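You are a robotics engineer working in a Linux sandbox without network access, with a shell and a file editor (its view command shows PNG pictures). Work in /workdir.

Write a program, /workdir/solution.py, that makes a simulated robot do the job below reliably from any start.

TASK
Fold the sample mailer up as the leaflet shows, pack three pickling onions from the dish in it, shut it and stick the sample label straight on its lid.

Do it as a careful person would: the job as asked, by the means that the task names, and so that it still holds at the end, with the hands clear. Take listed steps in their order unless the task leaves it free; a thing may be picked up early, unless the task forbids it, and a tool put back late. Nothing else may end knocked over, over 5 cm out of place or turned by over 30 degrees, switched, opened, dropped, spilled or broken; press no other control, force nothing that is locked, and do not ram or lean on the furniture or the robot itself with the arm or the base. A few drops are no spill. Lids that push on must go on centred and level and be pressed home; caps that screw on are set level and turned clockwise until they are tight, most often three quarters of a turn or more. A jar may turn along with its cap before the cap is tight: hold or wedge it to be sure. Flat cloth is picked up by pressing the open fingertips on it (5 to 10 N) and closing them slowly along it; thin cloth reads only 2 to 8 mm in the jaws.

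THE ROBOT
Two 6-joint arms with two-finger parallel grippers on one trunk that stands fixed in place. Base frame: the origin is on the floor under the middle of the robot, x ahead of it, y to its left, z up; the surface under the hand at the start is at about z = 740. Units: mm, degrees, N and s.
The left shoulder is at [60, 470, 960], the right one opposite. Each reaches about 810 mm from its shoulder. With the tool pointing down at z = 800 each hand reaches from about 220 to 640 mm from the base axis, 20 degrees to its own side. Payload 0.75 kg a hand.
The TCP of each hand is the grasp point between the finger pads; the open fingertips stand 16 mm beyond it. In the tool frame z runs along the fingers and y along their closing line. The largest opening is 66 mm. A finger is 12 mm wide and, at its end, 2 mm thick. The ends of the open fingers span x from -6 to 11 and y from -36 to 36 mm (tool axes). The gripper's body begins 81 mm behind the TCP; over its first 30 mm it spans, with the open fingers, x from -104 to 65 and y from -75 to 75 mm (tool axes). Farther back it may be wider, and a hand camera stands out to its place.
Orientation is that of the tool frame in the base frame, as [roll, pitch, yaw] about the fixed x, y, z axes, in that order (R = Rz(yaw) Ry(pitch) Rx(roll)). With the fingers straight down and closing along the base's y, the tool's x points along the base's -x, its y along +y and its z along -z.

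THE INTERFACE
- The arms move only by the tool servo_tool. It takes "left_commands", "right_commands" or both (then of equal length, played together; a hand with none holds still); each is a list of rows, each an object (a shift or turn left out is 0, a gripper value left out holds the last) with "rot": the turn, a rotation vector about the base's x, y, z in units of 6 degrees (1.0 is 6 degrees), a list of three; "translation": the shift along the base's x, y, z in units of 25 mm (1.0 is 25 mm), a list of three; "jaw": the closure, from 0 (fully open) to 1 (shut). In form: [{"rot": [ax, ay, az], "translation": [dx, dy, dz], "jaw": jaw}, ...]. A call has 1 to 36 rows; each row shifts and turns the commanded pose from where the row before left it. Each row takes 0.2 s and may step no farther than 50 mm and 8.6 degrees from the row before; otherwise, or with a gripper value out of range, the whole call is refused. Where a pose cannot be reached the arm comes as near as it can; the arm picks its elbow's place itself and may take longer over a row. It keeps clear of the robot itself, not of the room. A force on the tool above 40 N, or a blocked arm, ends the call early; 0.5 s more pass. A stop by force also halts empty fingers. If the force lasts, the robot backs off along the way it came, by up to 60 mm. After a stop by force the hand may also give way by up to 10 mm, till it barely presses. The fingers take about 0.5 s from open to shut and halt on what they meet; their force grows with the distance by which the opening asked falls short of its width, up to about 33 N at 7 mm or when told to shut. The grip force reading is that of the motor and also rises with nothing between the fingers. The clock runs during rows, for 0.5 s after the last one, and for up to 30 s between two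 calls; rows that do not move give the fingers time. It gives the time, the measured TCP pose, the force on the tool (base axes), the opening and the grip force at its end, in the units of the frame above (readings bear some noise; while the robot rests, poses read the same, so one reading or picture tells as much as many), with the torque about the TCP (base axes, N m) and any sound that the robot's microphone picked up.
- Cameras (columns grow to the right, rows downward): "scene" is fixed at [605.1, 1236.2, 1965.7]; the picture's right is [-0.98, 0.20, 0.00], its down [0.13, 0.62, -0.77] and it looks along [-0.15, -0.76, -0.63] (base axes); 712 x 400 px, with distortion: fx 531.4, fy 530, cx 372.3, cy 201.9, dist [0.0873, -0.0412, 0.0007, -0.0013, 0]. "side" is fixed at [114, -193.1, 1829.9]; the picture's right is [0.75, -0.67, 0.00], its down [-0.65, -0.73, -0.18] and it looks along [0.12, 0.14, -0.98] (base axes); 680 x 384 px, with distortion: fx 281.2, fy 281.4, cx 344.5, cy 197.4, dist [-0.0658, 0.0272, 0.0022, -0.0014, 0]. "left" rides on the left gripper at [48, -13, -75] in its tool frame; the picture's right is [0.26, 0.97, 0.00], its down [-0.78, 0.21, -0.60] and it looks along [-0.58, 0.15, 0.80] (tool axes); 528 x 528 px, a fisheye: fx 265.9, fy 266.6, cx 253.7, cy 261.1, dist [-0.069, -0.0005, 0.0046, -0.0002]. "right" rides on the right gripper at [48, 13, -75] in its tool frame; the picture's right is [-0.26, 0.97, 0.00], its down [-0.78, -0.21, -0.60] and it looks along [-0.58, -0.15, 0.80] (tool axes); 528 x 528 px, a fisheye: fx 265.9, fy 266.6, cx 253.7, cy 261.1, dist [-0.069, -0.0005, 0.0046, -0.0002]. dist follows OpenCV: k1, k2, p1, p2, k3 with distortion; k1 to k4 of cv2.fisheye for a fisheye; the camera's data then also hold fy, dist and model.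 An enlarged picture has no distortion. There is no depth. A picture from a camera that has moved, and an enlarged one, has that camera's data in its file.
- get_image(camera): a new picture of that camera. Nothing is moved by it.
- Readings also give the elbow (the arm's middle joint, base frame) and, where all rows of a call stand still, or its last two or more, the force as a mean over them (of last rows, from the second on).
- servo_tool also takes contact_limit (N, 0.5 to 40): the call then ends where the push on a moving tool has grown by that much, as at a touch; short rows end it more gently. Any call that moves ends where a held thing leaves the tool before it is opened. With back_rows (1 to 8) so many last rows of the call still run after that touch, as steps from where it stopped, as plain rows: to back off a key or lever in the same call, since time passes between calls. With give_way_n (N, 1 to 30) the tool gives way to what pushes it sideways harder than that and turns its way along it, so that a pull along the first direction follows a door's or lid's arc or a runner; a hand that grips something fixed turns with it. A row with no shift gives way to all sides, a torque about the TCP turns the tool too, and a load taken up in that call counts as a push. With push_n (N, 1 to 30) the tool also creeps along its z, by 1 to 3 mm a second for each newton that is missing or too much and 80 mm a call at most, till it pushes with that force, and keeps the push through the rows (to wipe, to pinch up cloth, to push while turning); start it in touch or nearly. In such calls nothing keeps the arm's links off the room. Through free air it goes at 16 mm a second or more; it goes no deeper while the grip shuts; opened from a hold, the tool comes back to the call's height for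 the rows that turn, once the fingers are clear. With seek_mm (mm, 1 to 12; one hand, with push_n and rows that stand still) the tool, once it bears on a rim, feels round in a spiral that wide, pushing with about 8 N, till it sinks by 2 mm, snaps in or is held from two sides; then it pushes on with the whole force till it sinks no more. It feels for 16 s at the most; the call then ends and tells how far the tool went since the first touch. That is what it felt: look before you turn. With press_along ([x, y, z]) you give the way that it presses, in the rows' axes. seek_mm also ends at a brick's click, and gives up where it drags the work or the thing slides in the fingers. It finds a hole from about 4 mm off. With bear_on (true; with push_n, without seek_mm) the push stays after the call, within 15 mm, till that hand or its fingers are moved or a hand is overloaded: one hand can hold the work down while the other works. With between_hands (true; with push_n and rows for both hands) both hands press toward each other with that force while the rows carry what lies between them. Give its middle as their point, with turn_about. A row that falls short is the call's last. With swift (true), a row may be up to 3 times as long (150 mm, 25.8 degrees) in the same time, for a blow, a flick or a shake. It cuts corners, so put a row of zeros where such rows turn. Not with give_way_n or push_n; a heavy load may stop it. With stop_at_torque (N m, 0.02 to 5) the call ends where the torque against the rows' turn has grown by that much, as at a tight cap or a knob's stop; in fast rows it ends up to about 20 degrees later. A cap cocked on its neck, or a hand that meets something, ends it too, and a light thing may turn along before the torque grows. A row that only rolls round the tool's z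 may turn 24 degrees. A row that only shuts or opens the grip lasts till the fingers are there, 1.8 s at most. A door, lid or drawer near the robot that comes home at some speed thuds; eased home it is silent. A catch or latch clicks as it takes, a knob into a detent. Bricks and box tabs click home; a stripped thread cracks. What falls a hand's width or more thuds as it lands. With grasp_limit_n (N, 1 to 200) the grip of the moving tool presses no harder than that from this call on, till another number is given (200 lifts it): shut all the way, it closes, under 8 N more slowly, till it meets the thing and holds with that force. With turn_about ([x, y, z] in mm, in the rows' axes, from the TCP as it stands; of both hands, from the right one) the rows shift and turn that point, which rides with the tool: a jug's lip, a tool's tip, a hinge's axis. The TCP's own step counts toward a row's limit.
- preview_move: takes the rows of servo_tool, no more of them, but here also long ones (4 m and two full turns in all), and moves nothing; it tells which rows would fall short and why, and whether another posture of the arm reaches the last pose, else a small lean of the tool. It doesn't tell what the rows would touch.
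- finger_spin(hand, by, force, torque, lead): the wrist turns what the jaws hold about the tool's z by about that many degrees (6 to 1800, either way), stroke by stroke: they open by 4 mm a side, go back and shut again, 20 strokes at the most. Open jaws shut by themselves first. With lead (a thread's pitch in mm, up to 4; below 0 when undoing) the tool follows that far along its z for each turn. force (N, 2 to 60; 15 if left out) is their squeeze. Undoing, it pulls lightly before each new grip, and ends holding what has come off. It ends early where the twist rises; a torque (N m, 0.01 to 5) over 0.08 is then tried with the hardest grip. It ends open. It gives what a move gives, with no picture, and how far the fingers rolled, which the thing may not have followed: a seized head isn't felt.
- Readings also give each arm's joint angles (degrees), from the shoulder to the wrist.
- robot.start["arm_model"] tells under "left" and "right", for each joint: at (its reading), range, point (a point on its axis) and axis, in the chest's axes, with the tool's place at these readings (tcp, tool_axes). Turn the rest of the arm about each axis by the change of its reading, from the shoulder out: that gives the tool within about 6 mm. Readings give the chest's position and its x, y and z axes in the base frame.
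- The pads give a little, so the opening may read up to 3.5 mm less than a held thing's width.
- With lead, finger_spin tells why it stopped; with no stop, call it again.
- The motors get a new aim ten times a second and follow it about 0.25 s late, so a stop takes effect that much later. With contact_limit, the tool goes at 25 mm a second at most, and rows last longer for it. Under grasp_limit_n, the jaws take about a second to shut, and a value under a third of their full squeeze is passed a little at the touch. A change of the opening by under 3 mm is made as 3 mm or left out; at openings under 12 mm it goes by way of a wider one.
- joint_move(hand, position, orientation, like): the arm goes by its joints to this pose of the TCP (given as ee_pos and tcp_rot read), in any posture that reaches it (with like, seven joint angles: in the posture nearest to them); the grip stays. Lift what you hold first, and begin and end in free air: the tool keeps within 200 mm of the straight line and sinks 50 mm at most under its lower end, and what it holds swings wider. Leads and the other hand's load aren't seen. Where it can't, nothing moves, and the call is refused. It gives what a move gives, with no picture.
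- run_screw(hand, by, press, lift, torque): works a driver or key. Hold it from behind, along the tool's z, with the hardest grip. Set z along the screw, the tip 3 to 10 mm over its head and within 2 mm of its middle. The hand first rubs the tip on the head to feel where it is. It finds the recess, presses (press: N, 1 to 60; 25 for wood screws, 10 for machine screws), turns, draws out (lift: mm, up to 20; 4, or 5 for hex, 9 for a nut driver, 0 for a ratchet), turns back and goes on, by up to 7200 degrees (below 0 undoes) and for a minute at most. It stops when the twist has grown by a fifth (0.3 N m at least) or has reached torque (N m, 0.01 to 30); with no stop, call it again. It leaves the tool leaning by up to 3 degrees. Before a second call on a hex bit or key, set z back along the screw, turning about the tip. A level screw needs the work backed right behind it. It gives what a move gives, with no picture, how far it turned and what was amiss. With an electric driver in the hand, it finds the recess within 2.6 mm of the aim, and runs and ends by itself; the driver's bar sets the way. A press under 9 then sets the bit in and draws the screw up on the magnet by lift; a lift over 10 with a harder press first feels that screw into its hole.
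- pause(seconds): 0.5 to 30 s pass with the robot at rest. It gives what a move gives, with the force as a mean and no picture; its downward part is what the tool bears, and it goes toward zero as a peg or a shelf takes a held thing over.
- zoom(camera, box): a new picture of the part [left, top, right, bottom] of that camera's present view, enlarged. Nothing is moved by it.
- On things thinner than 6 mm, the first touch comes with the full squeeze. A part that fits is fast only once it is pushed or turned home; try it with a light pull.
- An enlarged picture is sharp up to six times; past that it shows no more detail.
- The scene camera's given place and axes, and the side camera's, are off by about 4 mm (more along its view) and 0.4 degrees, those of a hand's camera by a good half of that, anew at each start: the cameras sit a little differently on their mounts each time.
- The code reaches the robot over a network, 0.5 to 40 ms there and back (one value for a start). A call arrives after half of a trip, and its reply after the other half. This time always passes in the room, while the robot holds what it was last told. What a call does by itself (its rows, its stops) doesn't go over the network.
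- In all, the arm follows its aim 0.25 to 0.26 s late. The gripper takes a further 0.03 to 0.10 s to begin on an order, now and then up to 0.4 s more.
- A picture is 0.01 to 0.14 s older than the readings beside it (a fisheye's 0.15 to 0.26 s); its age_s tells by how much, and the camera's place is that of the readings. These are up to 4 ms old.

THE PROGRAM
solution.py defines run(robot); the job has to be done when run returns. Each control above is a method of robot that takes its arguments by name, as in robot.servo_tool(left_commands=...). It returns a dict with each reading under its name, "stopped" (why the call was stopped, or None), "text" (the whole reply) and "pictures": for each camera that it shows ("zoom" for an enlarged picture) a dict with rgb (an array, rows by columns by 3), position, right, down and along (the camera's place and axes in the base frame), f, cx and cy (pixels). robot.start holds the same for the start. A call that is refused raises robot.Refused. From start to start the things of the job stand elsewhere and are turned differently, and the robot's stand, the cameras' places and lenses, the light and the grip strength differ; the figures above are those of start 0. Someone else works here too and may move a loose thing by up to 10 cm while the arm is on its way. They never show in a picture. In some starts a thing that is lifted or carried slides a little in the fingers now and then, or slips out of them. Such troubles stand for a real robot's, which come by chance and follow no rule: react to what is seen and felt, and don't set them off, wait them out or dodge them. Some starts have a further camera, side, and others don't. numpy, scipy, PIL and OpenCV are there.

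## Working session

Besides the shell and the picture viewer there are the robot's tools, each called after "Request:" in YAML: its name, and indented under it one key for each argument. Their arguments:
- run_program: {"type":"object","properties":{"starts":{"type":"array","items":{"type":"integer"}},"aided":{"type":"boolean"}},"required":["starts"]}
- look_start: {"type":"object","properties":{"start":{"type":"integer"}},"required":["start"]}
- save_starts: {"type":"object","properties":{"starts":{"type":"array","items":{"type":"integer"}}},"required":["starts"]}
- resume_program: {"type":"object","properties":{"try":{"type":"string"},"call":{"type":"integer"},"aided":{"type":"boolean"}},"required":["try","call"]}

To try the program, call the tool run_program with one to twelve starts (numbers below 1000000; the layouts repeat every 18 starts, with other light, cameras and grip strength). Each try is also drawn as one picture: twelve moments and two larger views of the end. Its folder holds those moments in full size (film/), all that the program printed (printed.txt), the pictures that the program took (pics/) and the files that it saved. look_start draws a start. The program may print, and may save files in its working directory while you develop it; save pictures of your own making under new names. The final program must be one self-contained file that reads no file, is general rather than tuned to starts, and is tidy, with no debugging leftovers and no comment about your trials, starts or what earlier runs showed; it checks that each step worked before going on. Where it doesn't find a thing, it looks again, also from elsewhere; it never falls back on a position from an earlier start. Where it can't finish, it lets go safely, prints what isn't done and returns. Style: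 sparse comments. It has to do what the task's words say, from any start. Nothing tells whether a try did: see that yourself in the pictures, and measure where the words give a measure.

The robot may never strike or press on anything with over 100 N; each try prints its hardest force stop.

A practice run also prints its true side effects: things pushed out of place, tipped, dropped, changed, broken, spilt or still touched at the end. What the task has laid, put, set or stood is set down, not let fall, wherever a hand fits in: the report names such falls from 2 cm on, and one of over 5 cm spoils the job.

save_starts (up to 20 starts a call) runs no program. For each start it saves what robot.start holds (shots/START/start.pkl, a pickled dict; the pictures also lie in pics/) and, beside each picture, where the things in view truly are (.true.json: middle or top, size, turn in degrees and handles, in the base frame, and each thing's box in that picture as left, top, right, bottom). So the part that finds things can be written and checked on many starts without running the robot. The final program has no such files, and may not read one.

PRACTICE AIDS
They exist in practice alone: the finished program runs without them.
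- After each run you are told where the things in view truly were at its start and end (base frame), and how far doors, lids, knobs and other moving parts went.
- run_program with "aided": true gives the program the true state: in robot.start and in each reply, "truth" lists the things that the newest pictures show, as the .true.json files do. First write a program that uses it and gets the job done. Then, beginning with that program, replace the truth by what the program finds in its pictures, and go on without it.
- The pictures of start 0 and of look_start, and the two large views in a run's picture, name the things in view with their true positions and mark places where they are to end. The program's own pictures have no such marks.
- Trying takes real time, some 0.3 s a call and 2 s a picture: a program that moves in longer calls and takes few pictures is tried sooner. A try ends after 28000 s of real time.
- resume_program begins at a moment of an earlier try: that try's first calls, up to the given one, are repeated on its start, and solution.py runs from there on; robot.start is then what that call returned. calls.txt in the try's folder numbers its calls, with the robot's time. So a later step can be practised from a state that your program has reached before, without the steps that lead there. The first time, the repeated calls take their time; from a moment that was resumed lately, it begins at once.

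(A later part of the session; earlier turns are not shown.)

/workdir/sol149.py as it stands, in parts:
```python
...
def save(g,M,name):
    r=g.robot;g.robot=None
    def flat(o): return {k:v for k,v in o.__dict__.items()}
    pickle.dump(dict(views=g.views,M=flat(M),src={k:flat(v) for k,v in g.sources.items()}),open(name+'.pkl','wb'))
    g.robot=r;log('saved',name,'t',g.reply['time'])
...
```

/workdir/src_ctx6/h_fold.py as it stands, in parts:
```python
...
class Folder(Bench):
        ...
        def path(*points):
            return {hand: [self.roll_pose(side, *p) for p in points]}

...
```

View /workdir/m152_end.png

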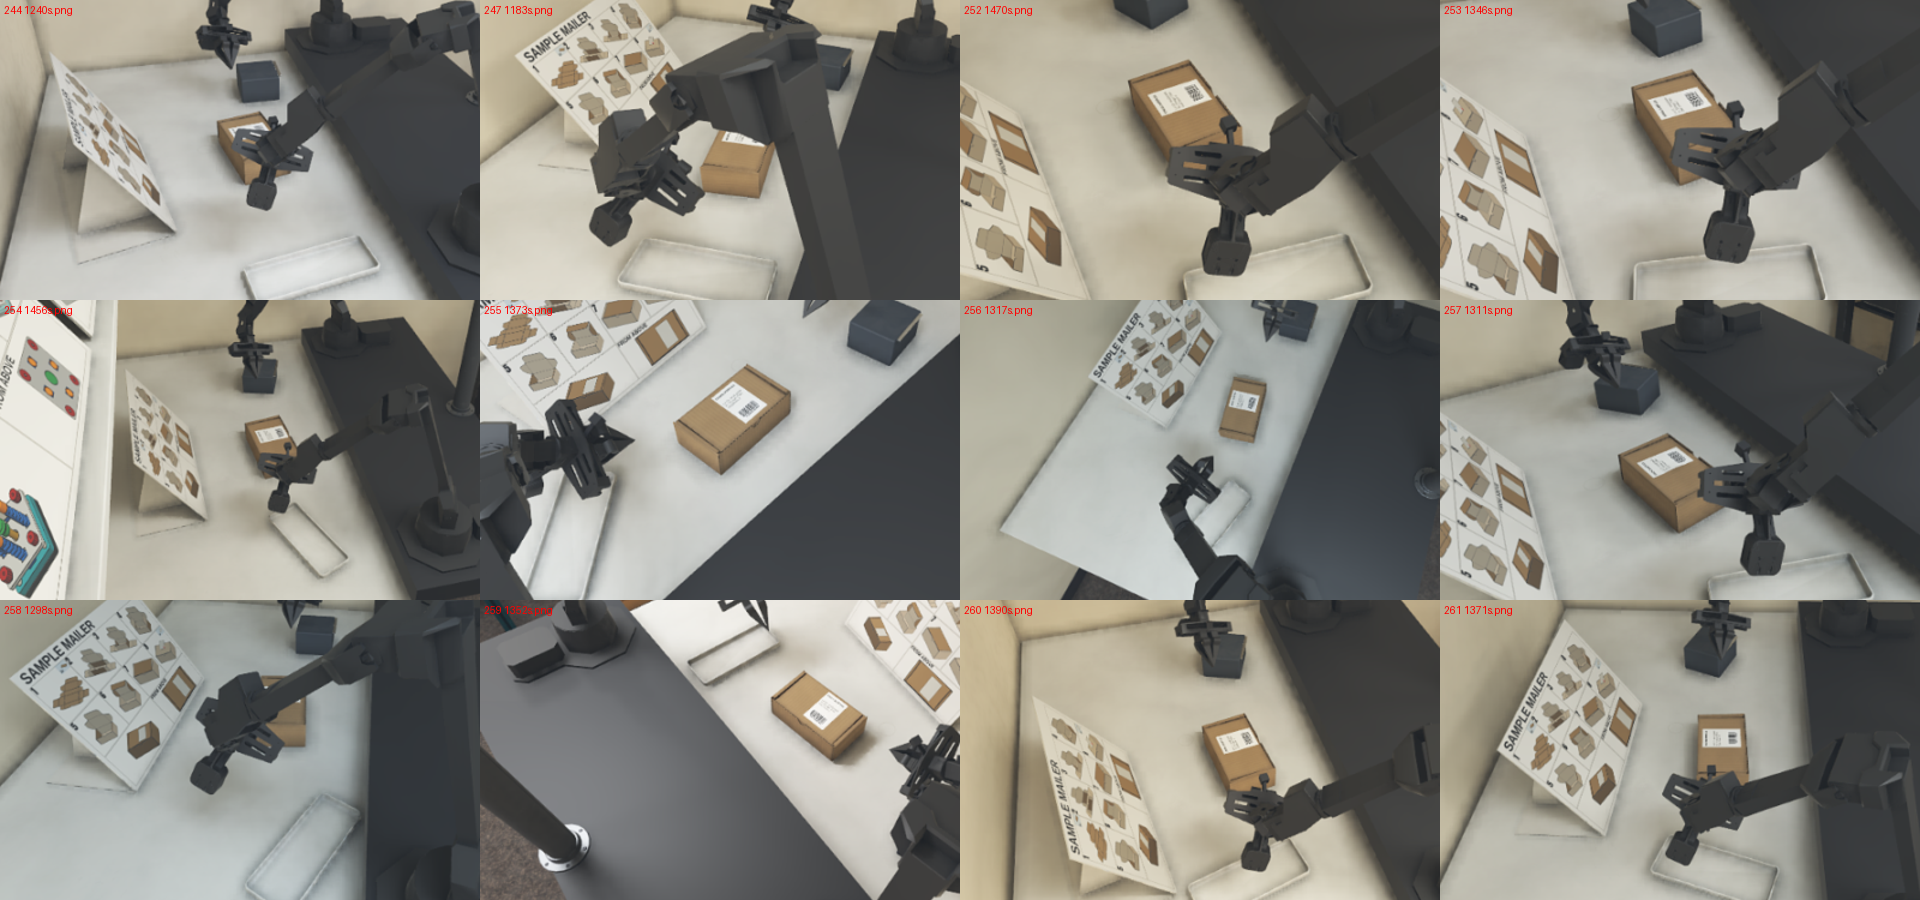

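View /workdir/m152_mid.png

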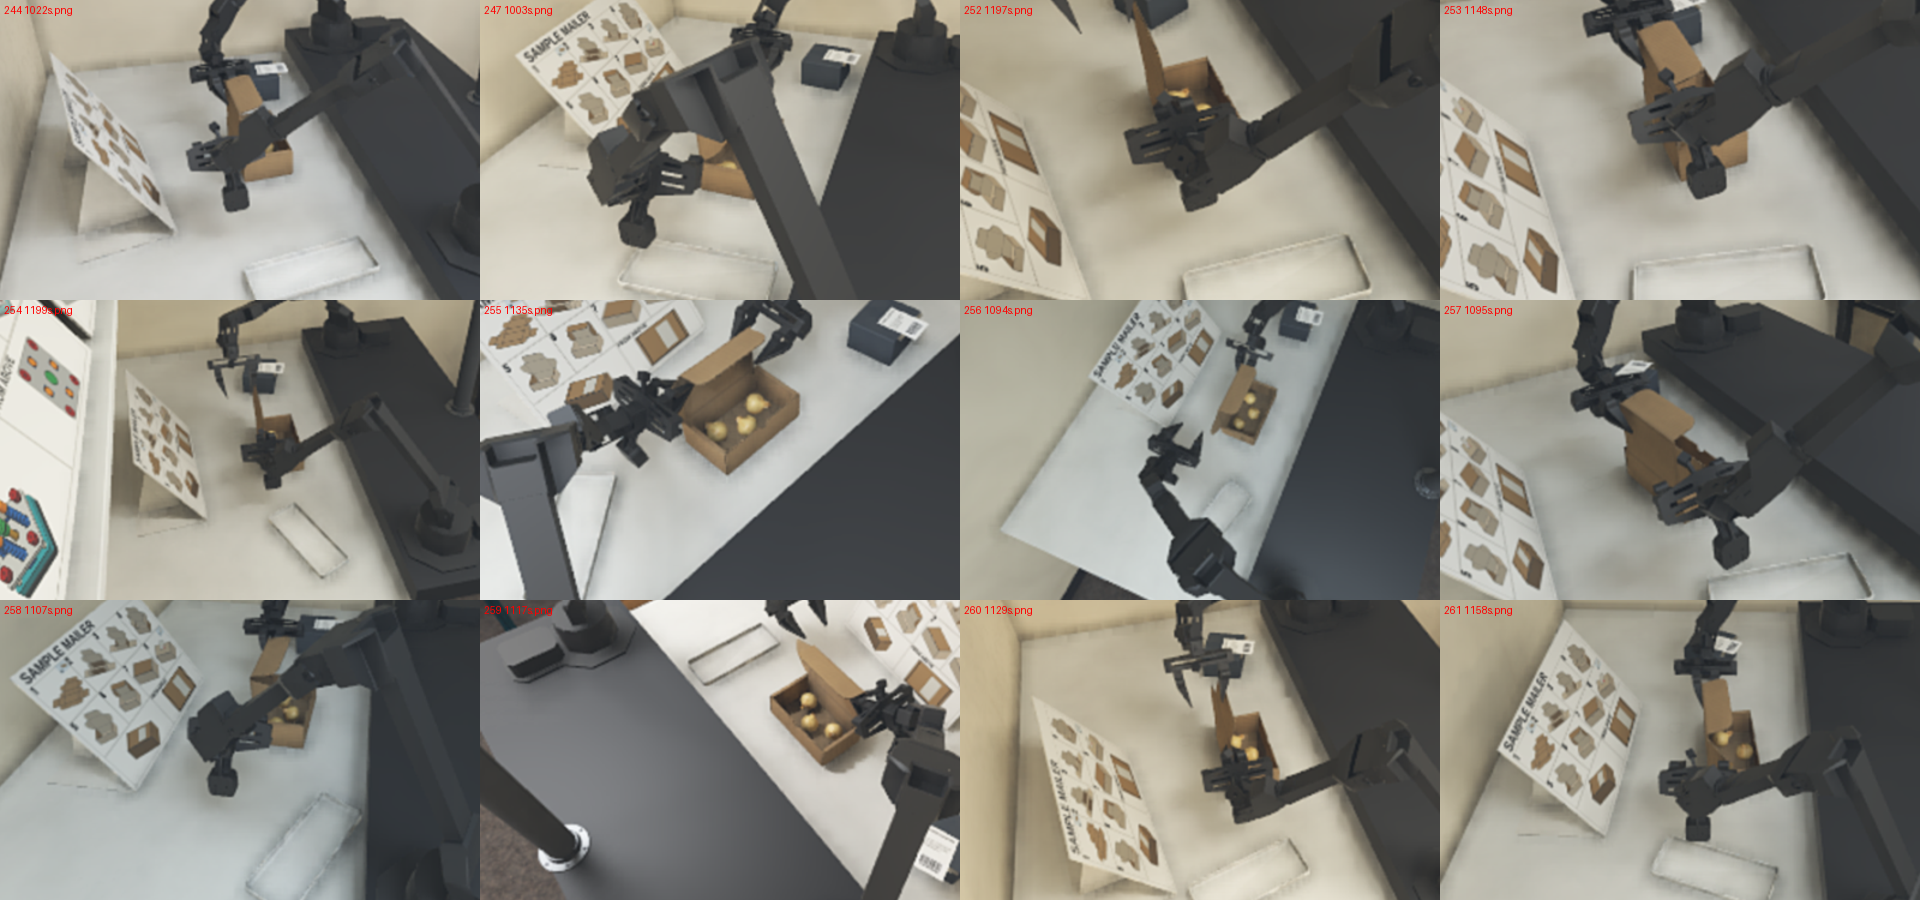

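```bash
cd /workdir && python3 - <<'E'
from PIL import Image, ImageDraw
import glob,os,re
calls=[l.split() for l in open('runs/152_start244/calls.txt')]
t={int(c[0]):float(c[1]) for c in calls if c and c[0].isdigit()}
fs=sorted(glob.glob('runs/152_start244/pics/*.png'),key=lambda f:int(os.path.basename(f).split('_')[0]))
print(len(fs), os.path.basename(fs[-1]))
n=len(fs)
sel=[f for f in fs if 'left' in f or 'right' in f or 'side' in f]
sel=sel[int(len(sel)*0.72):]
step=max(1,len(sel)//28)
sel=sel[::step][:27]+[sel[-1]]
S=270
M=Image.new('RGB',(S*7,S*4))
for i,f in enumerate(sel):
    im=Image.open(f).convert('RGB').resize((S,S)); ImageDraw.Draw(im).text((4,4),os.path.basename(f),fill=(255,0,0)); M.paste(im,(i%7*S,i//7*S))
M.save('m152_244.png')
E
```

```text
276 1012_right.png
```

View /workdir/m152_244.png

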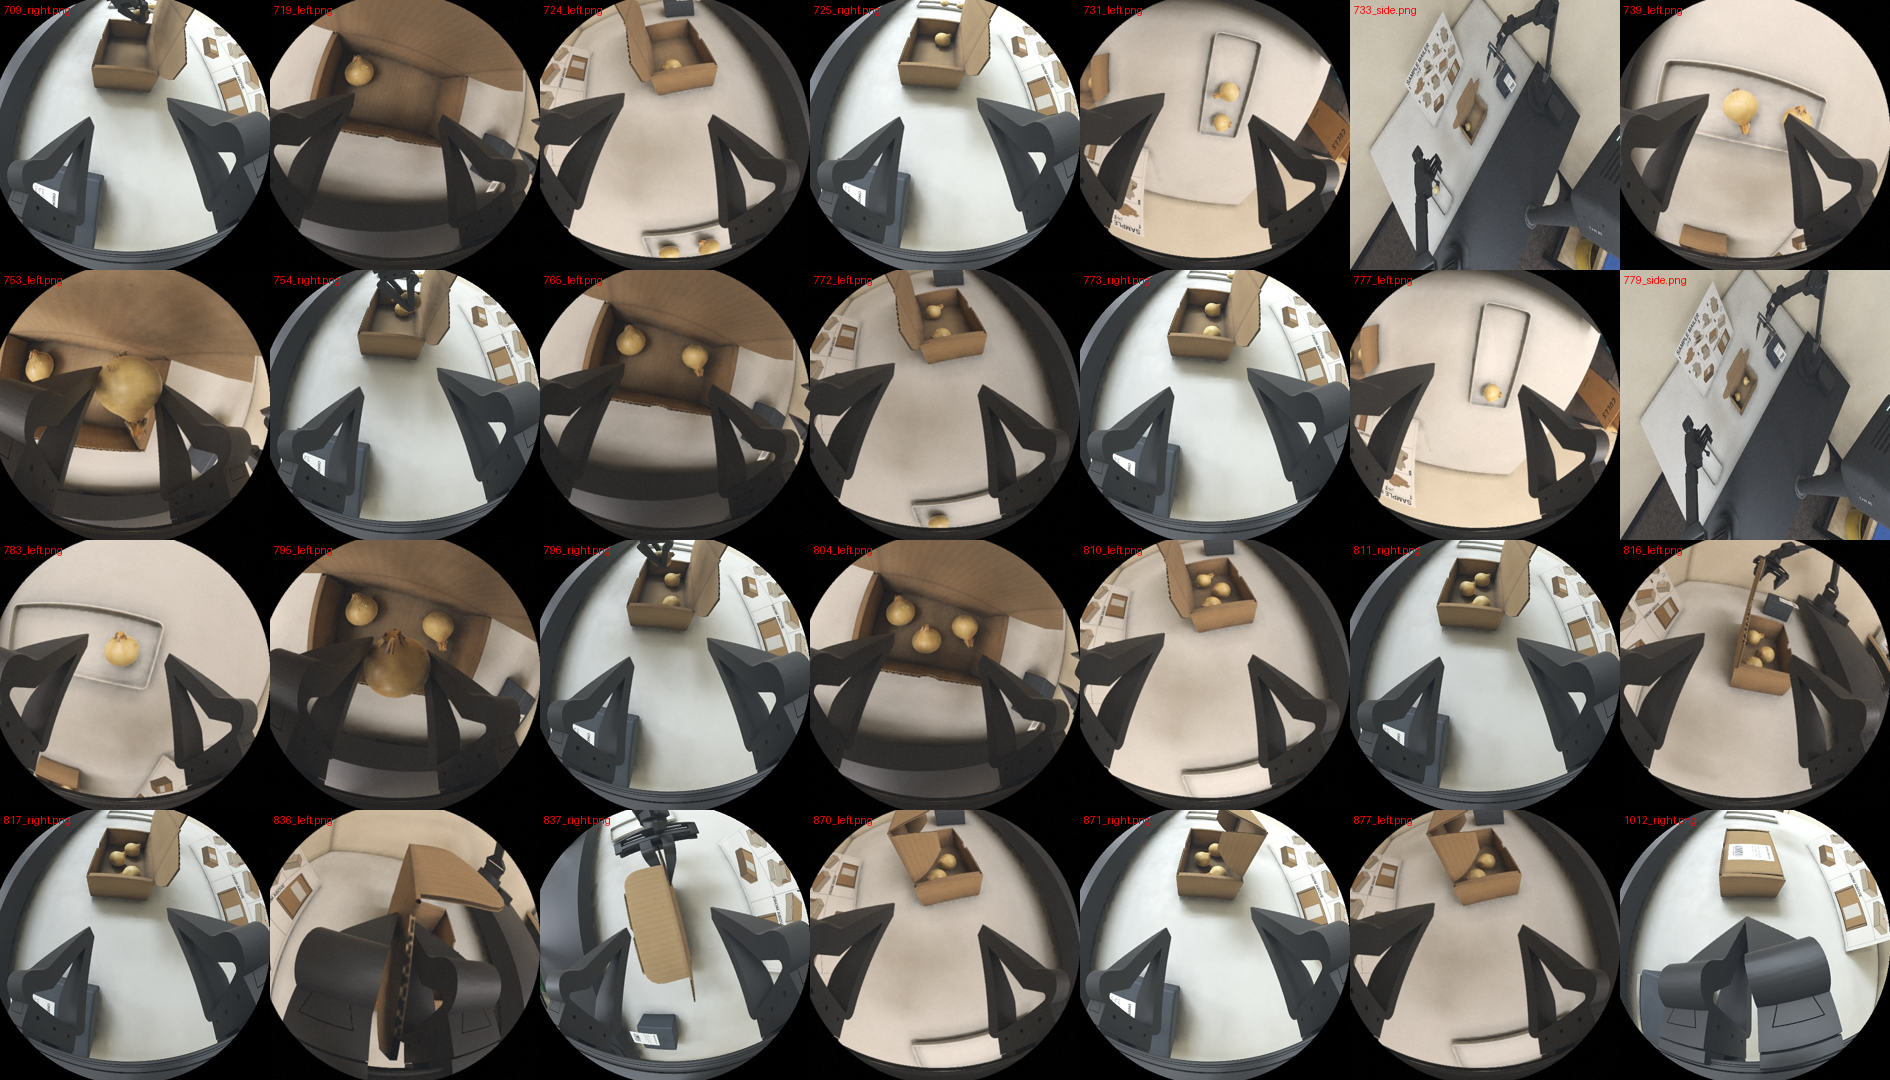

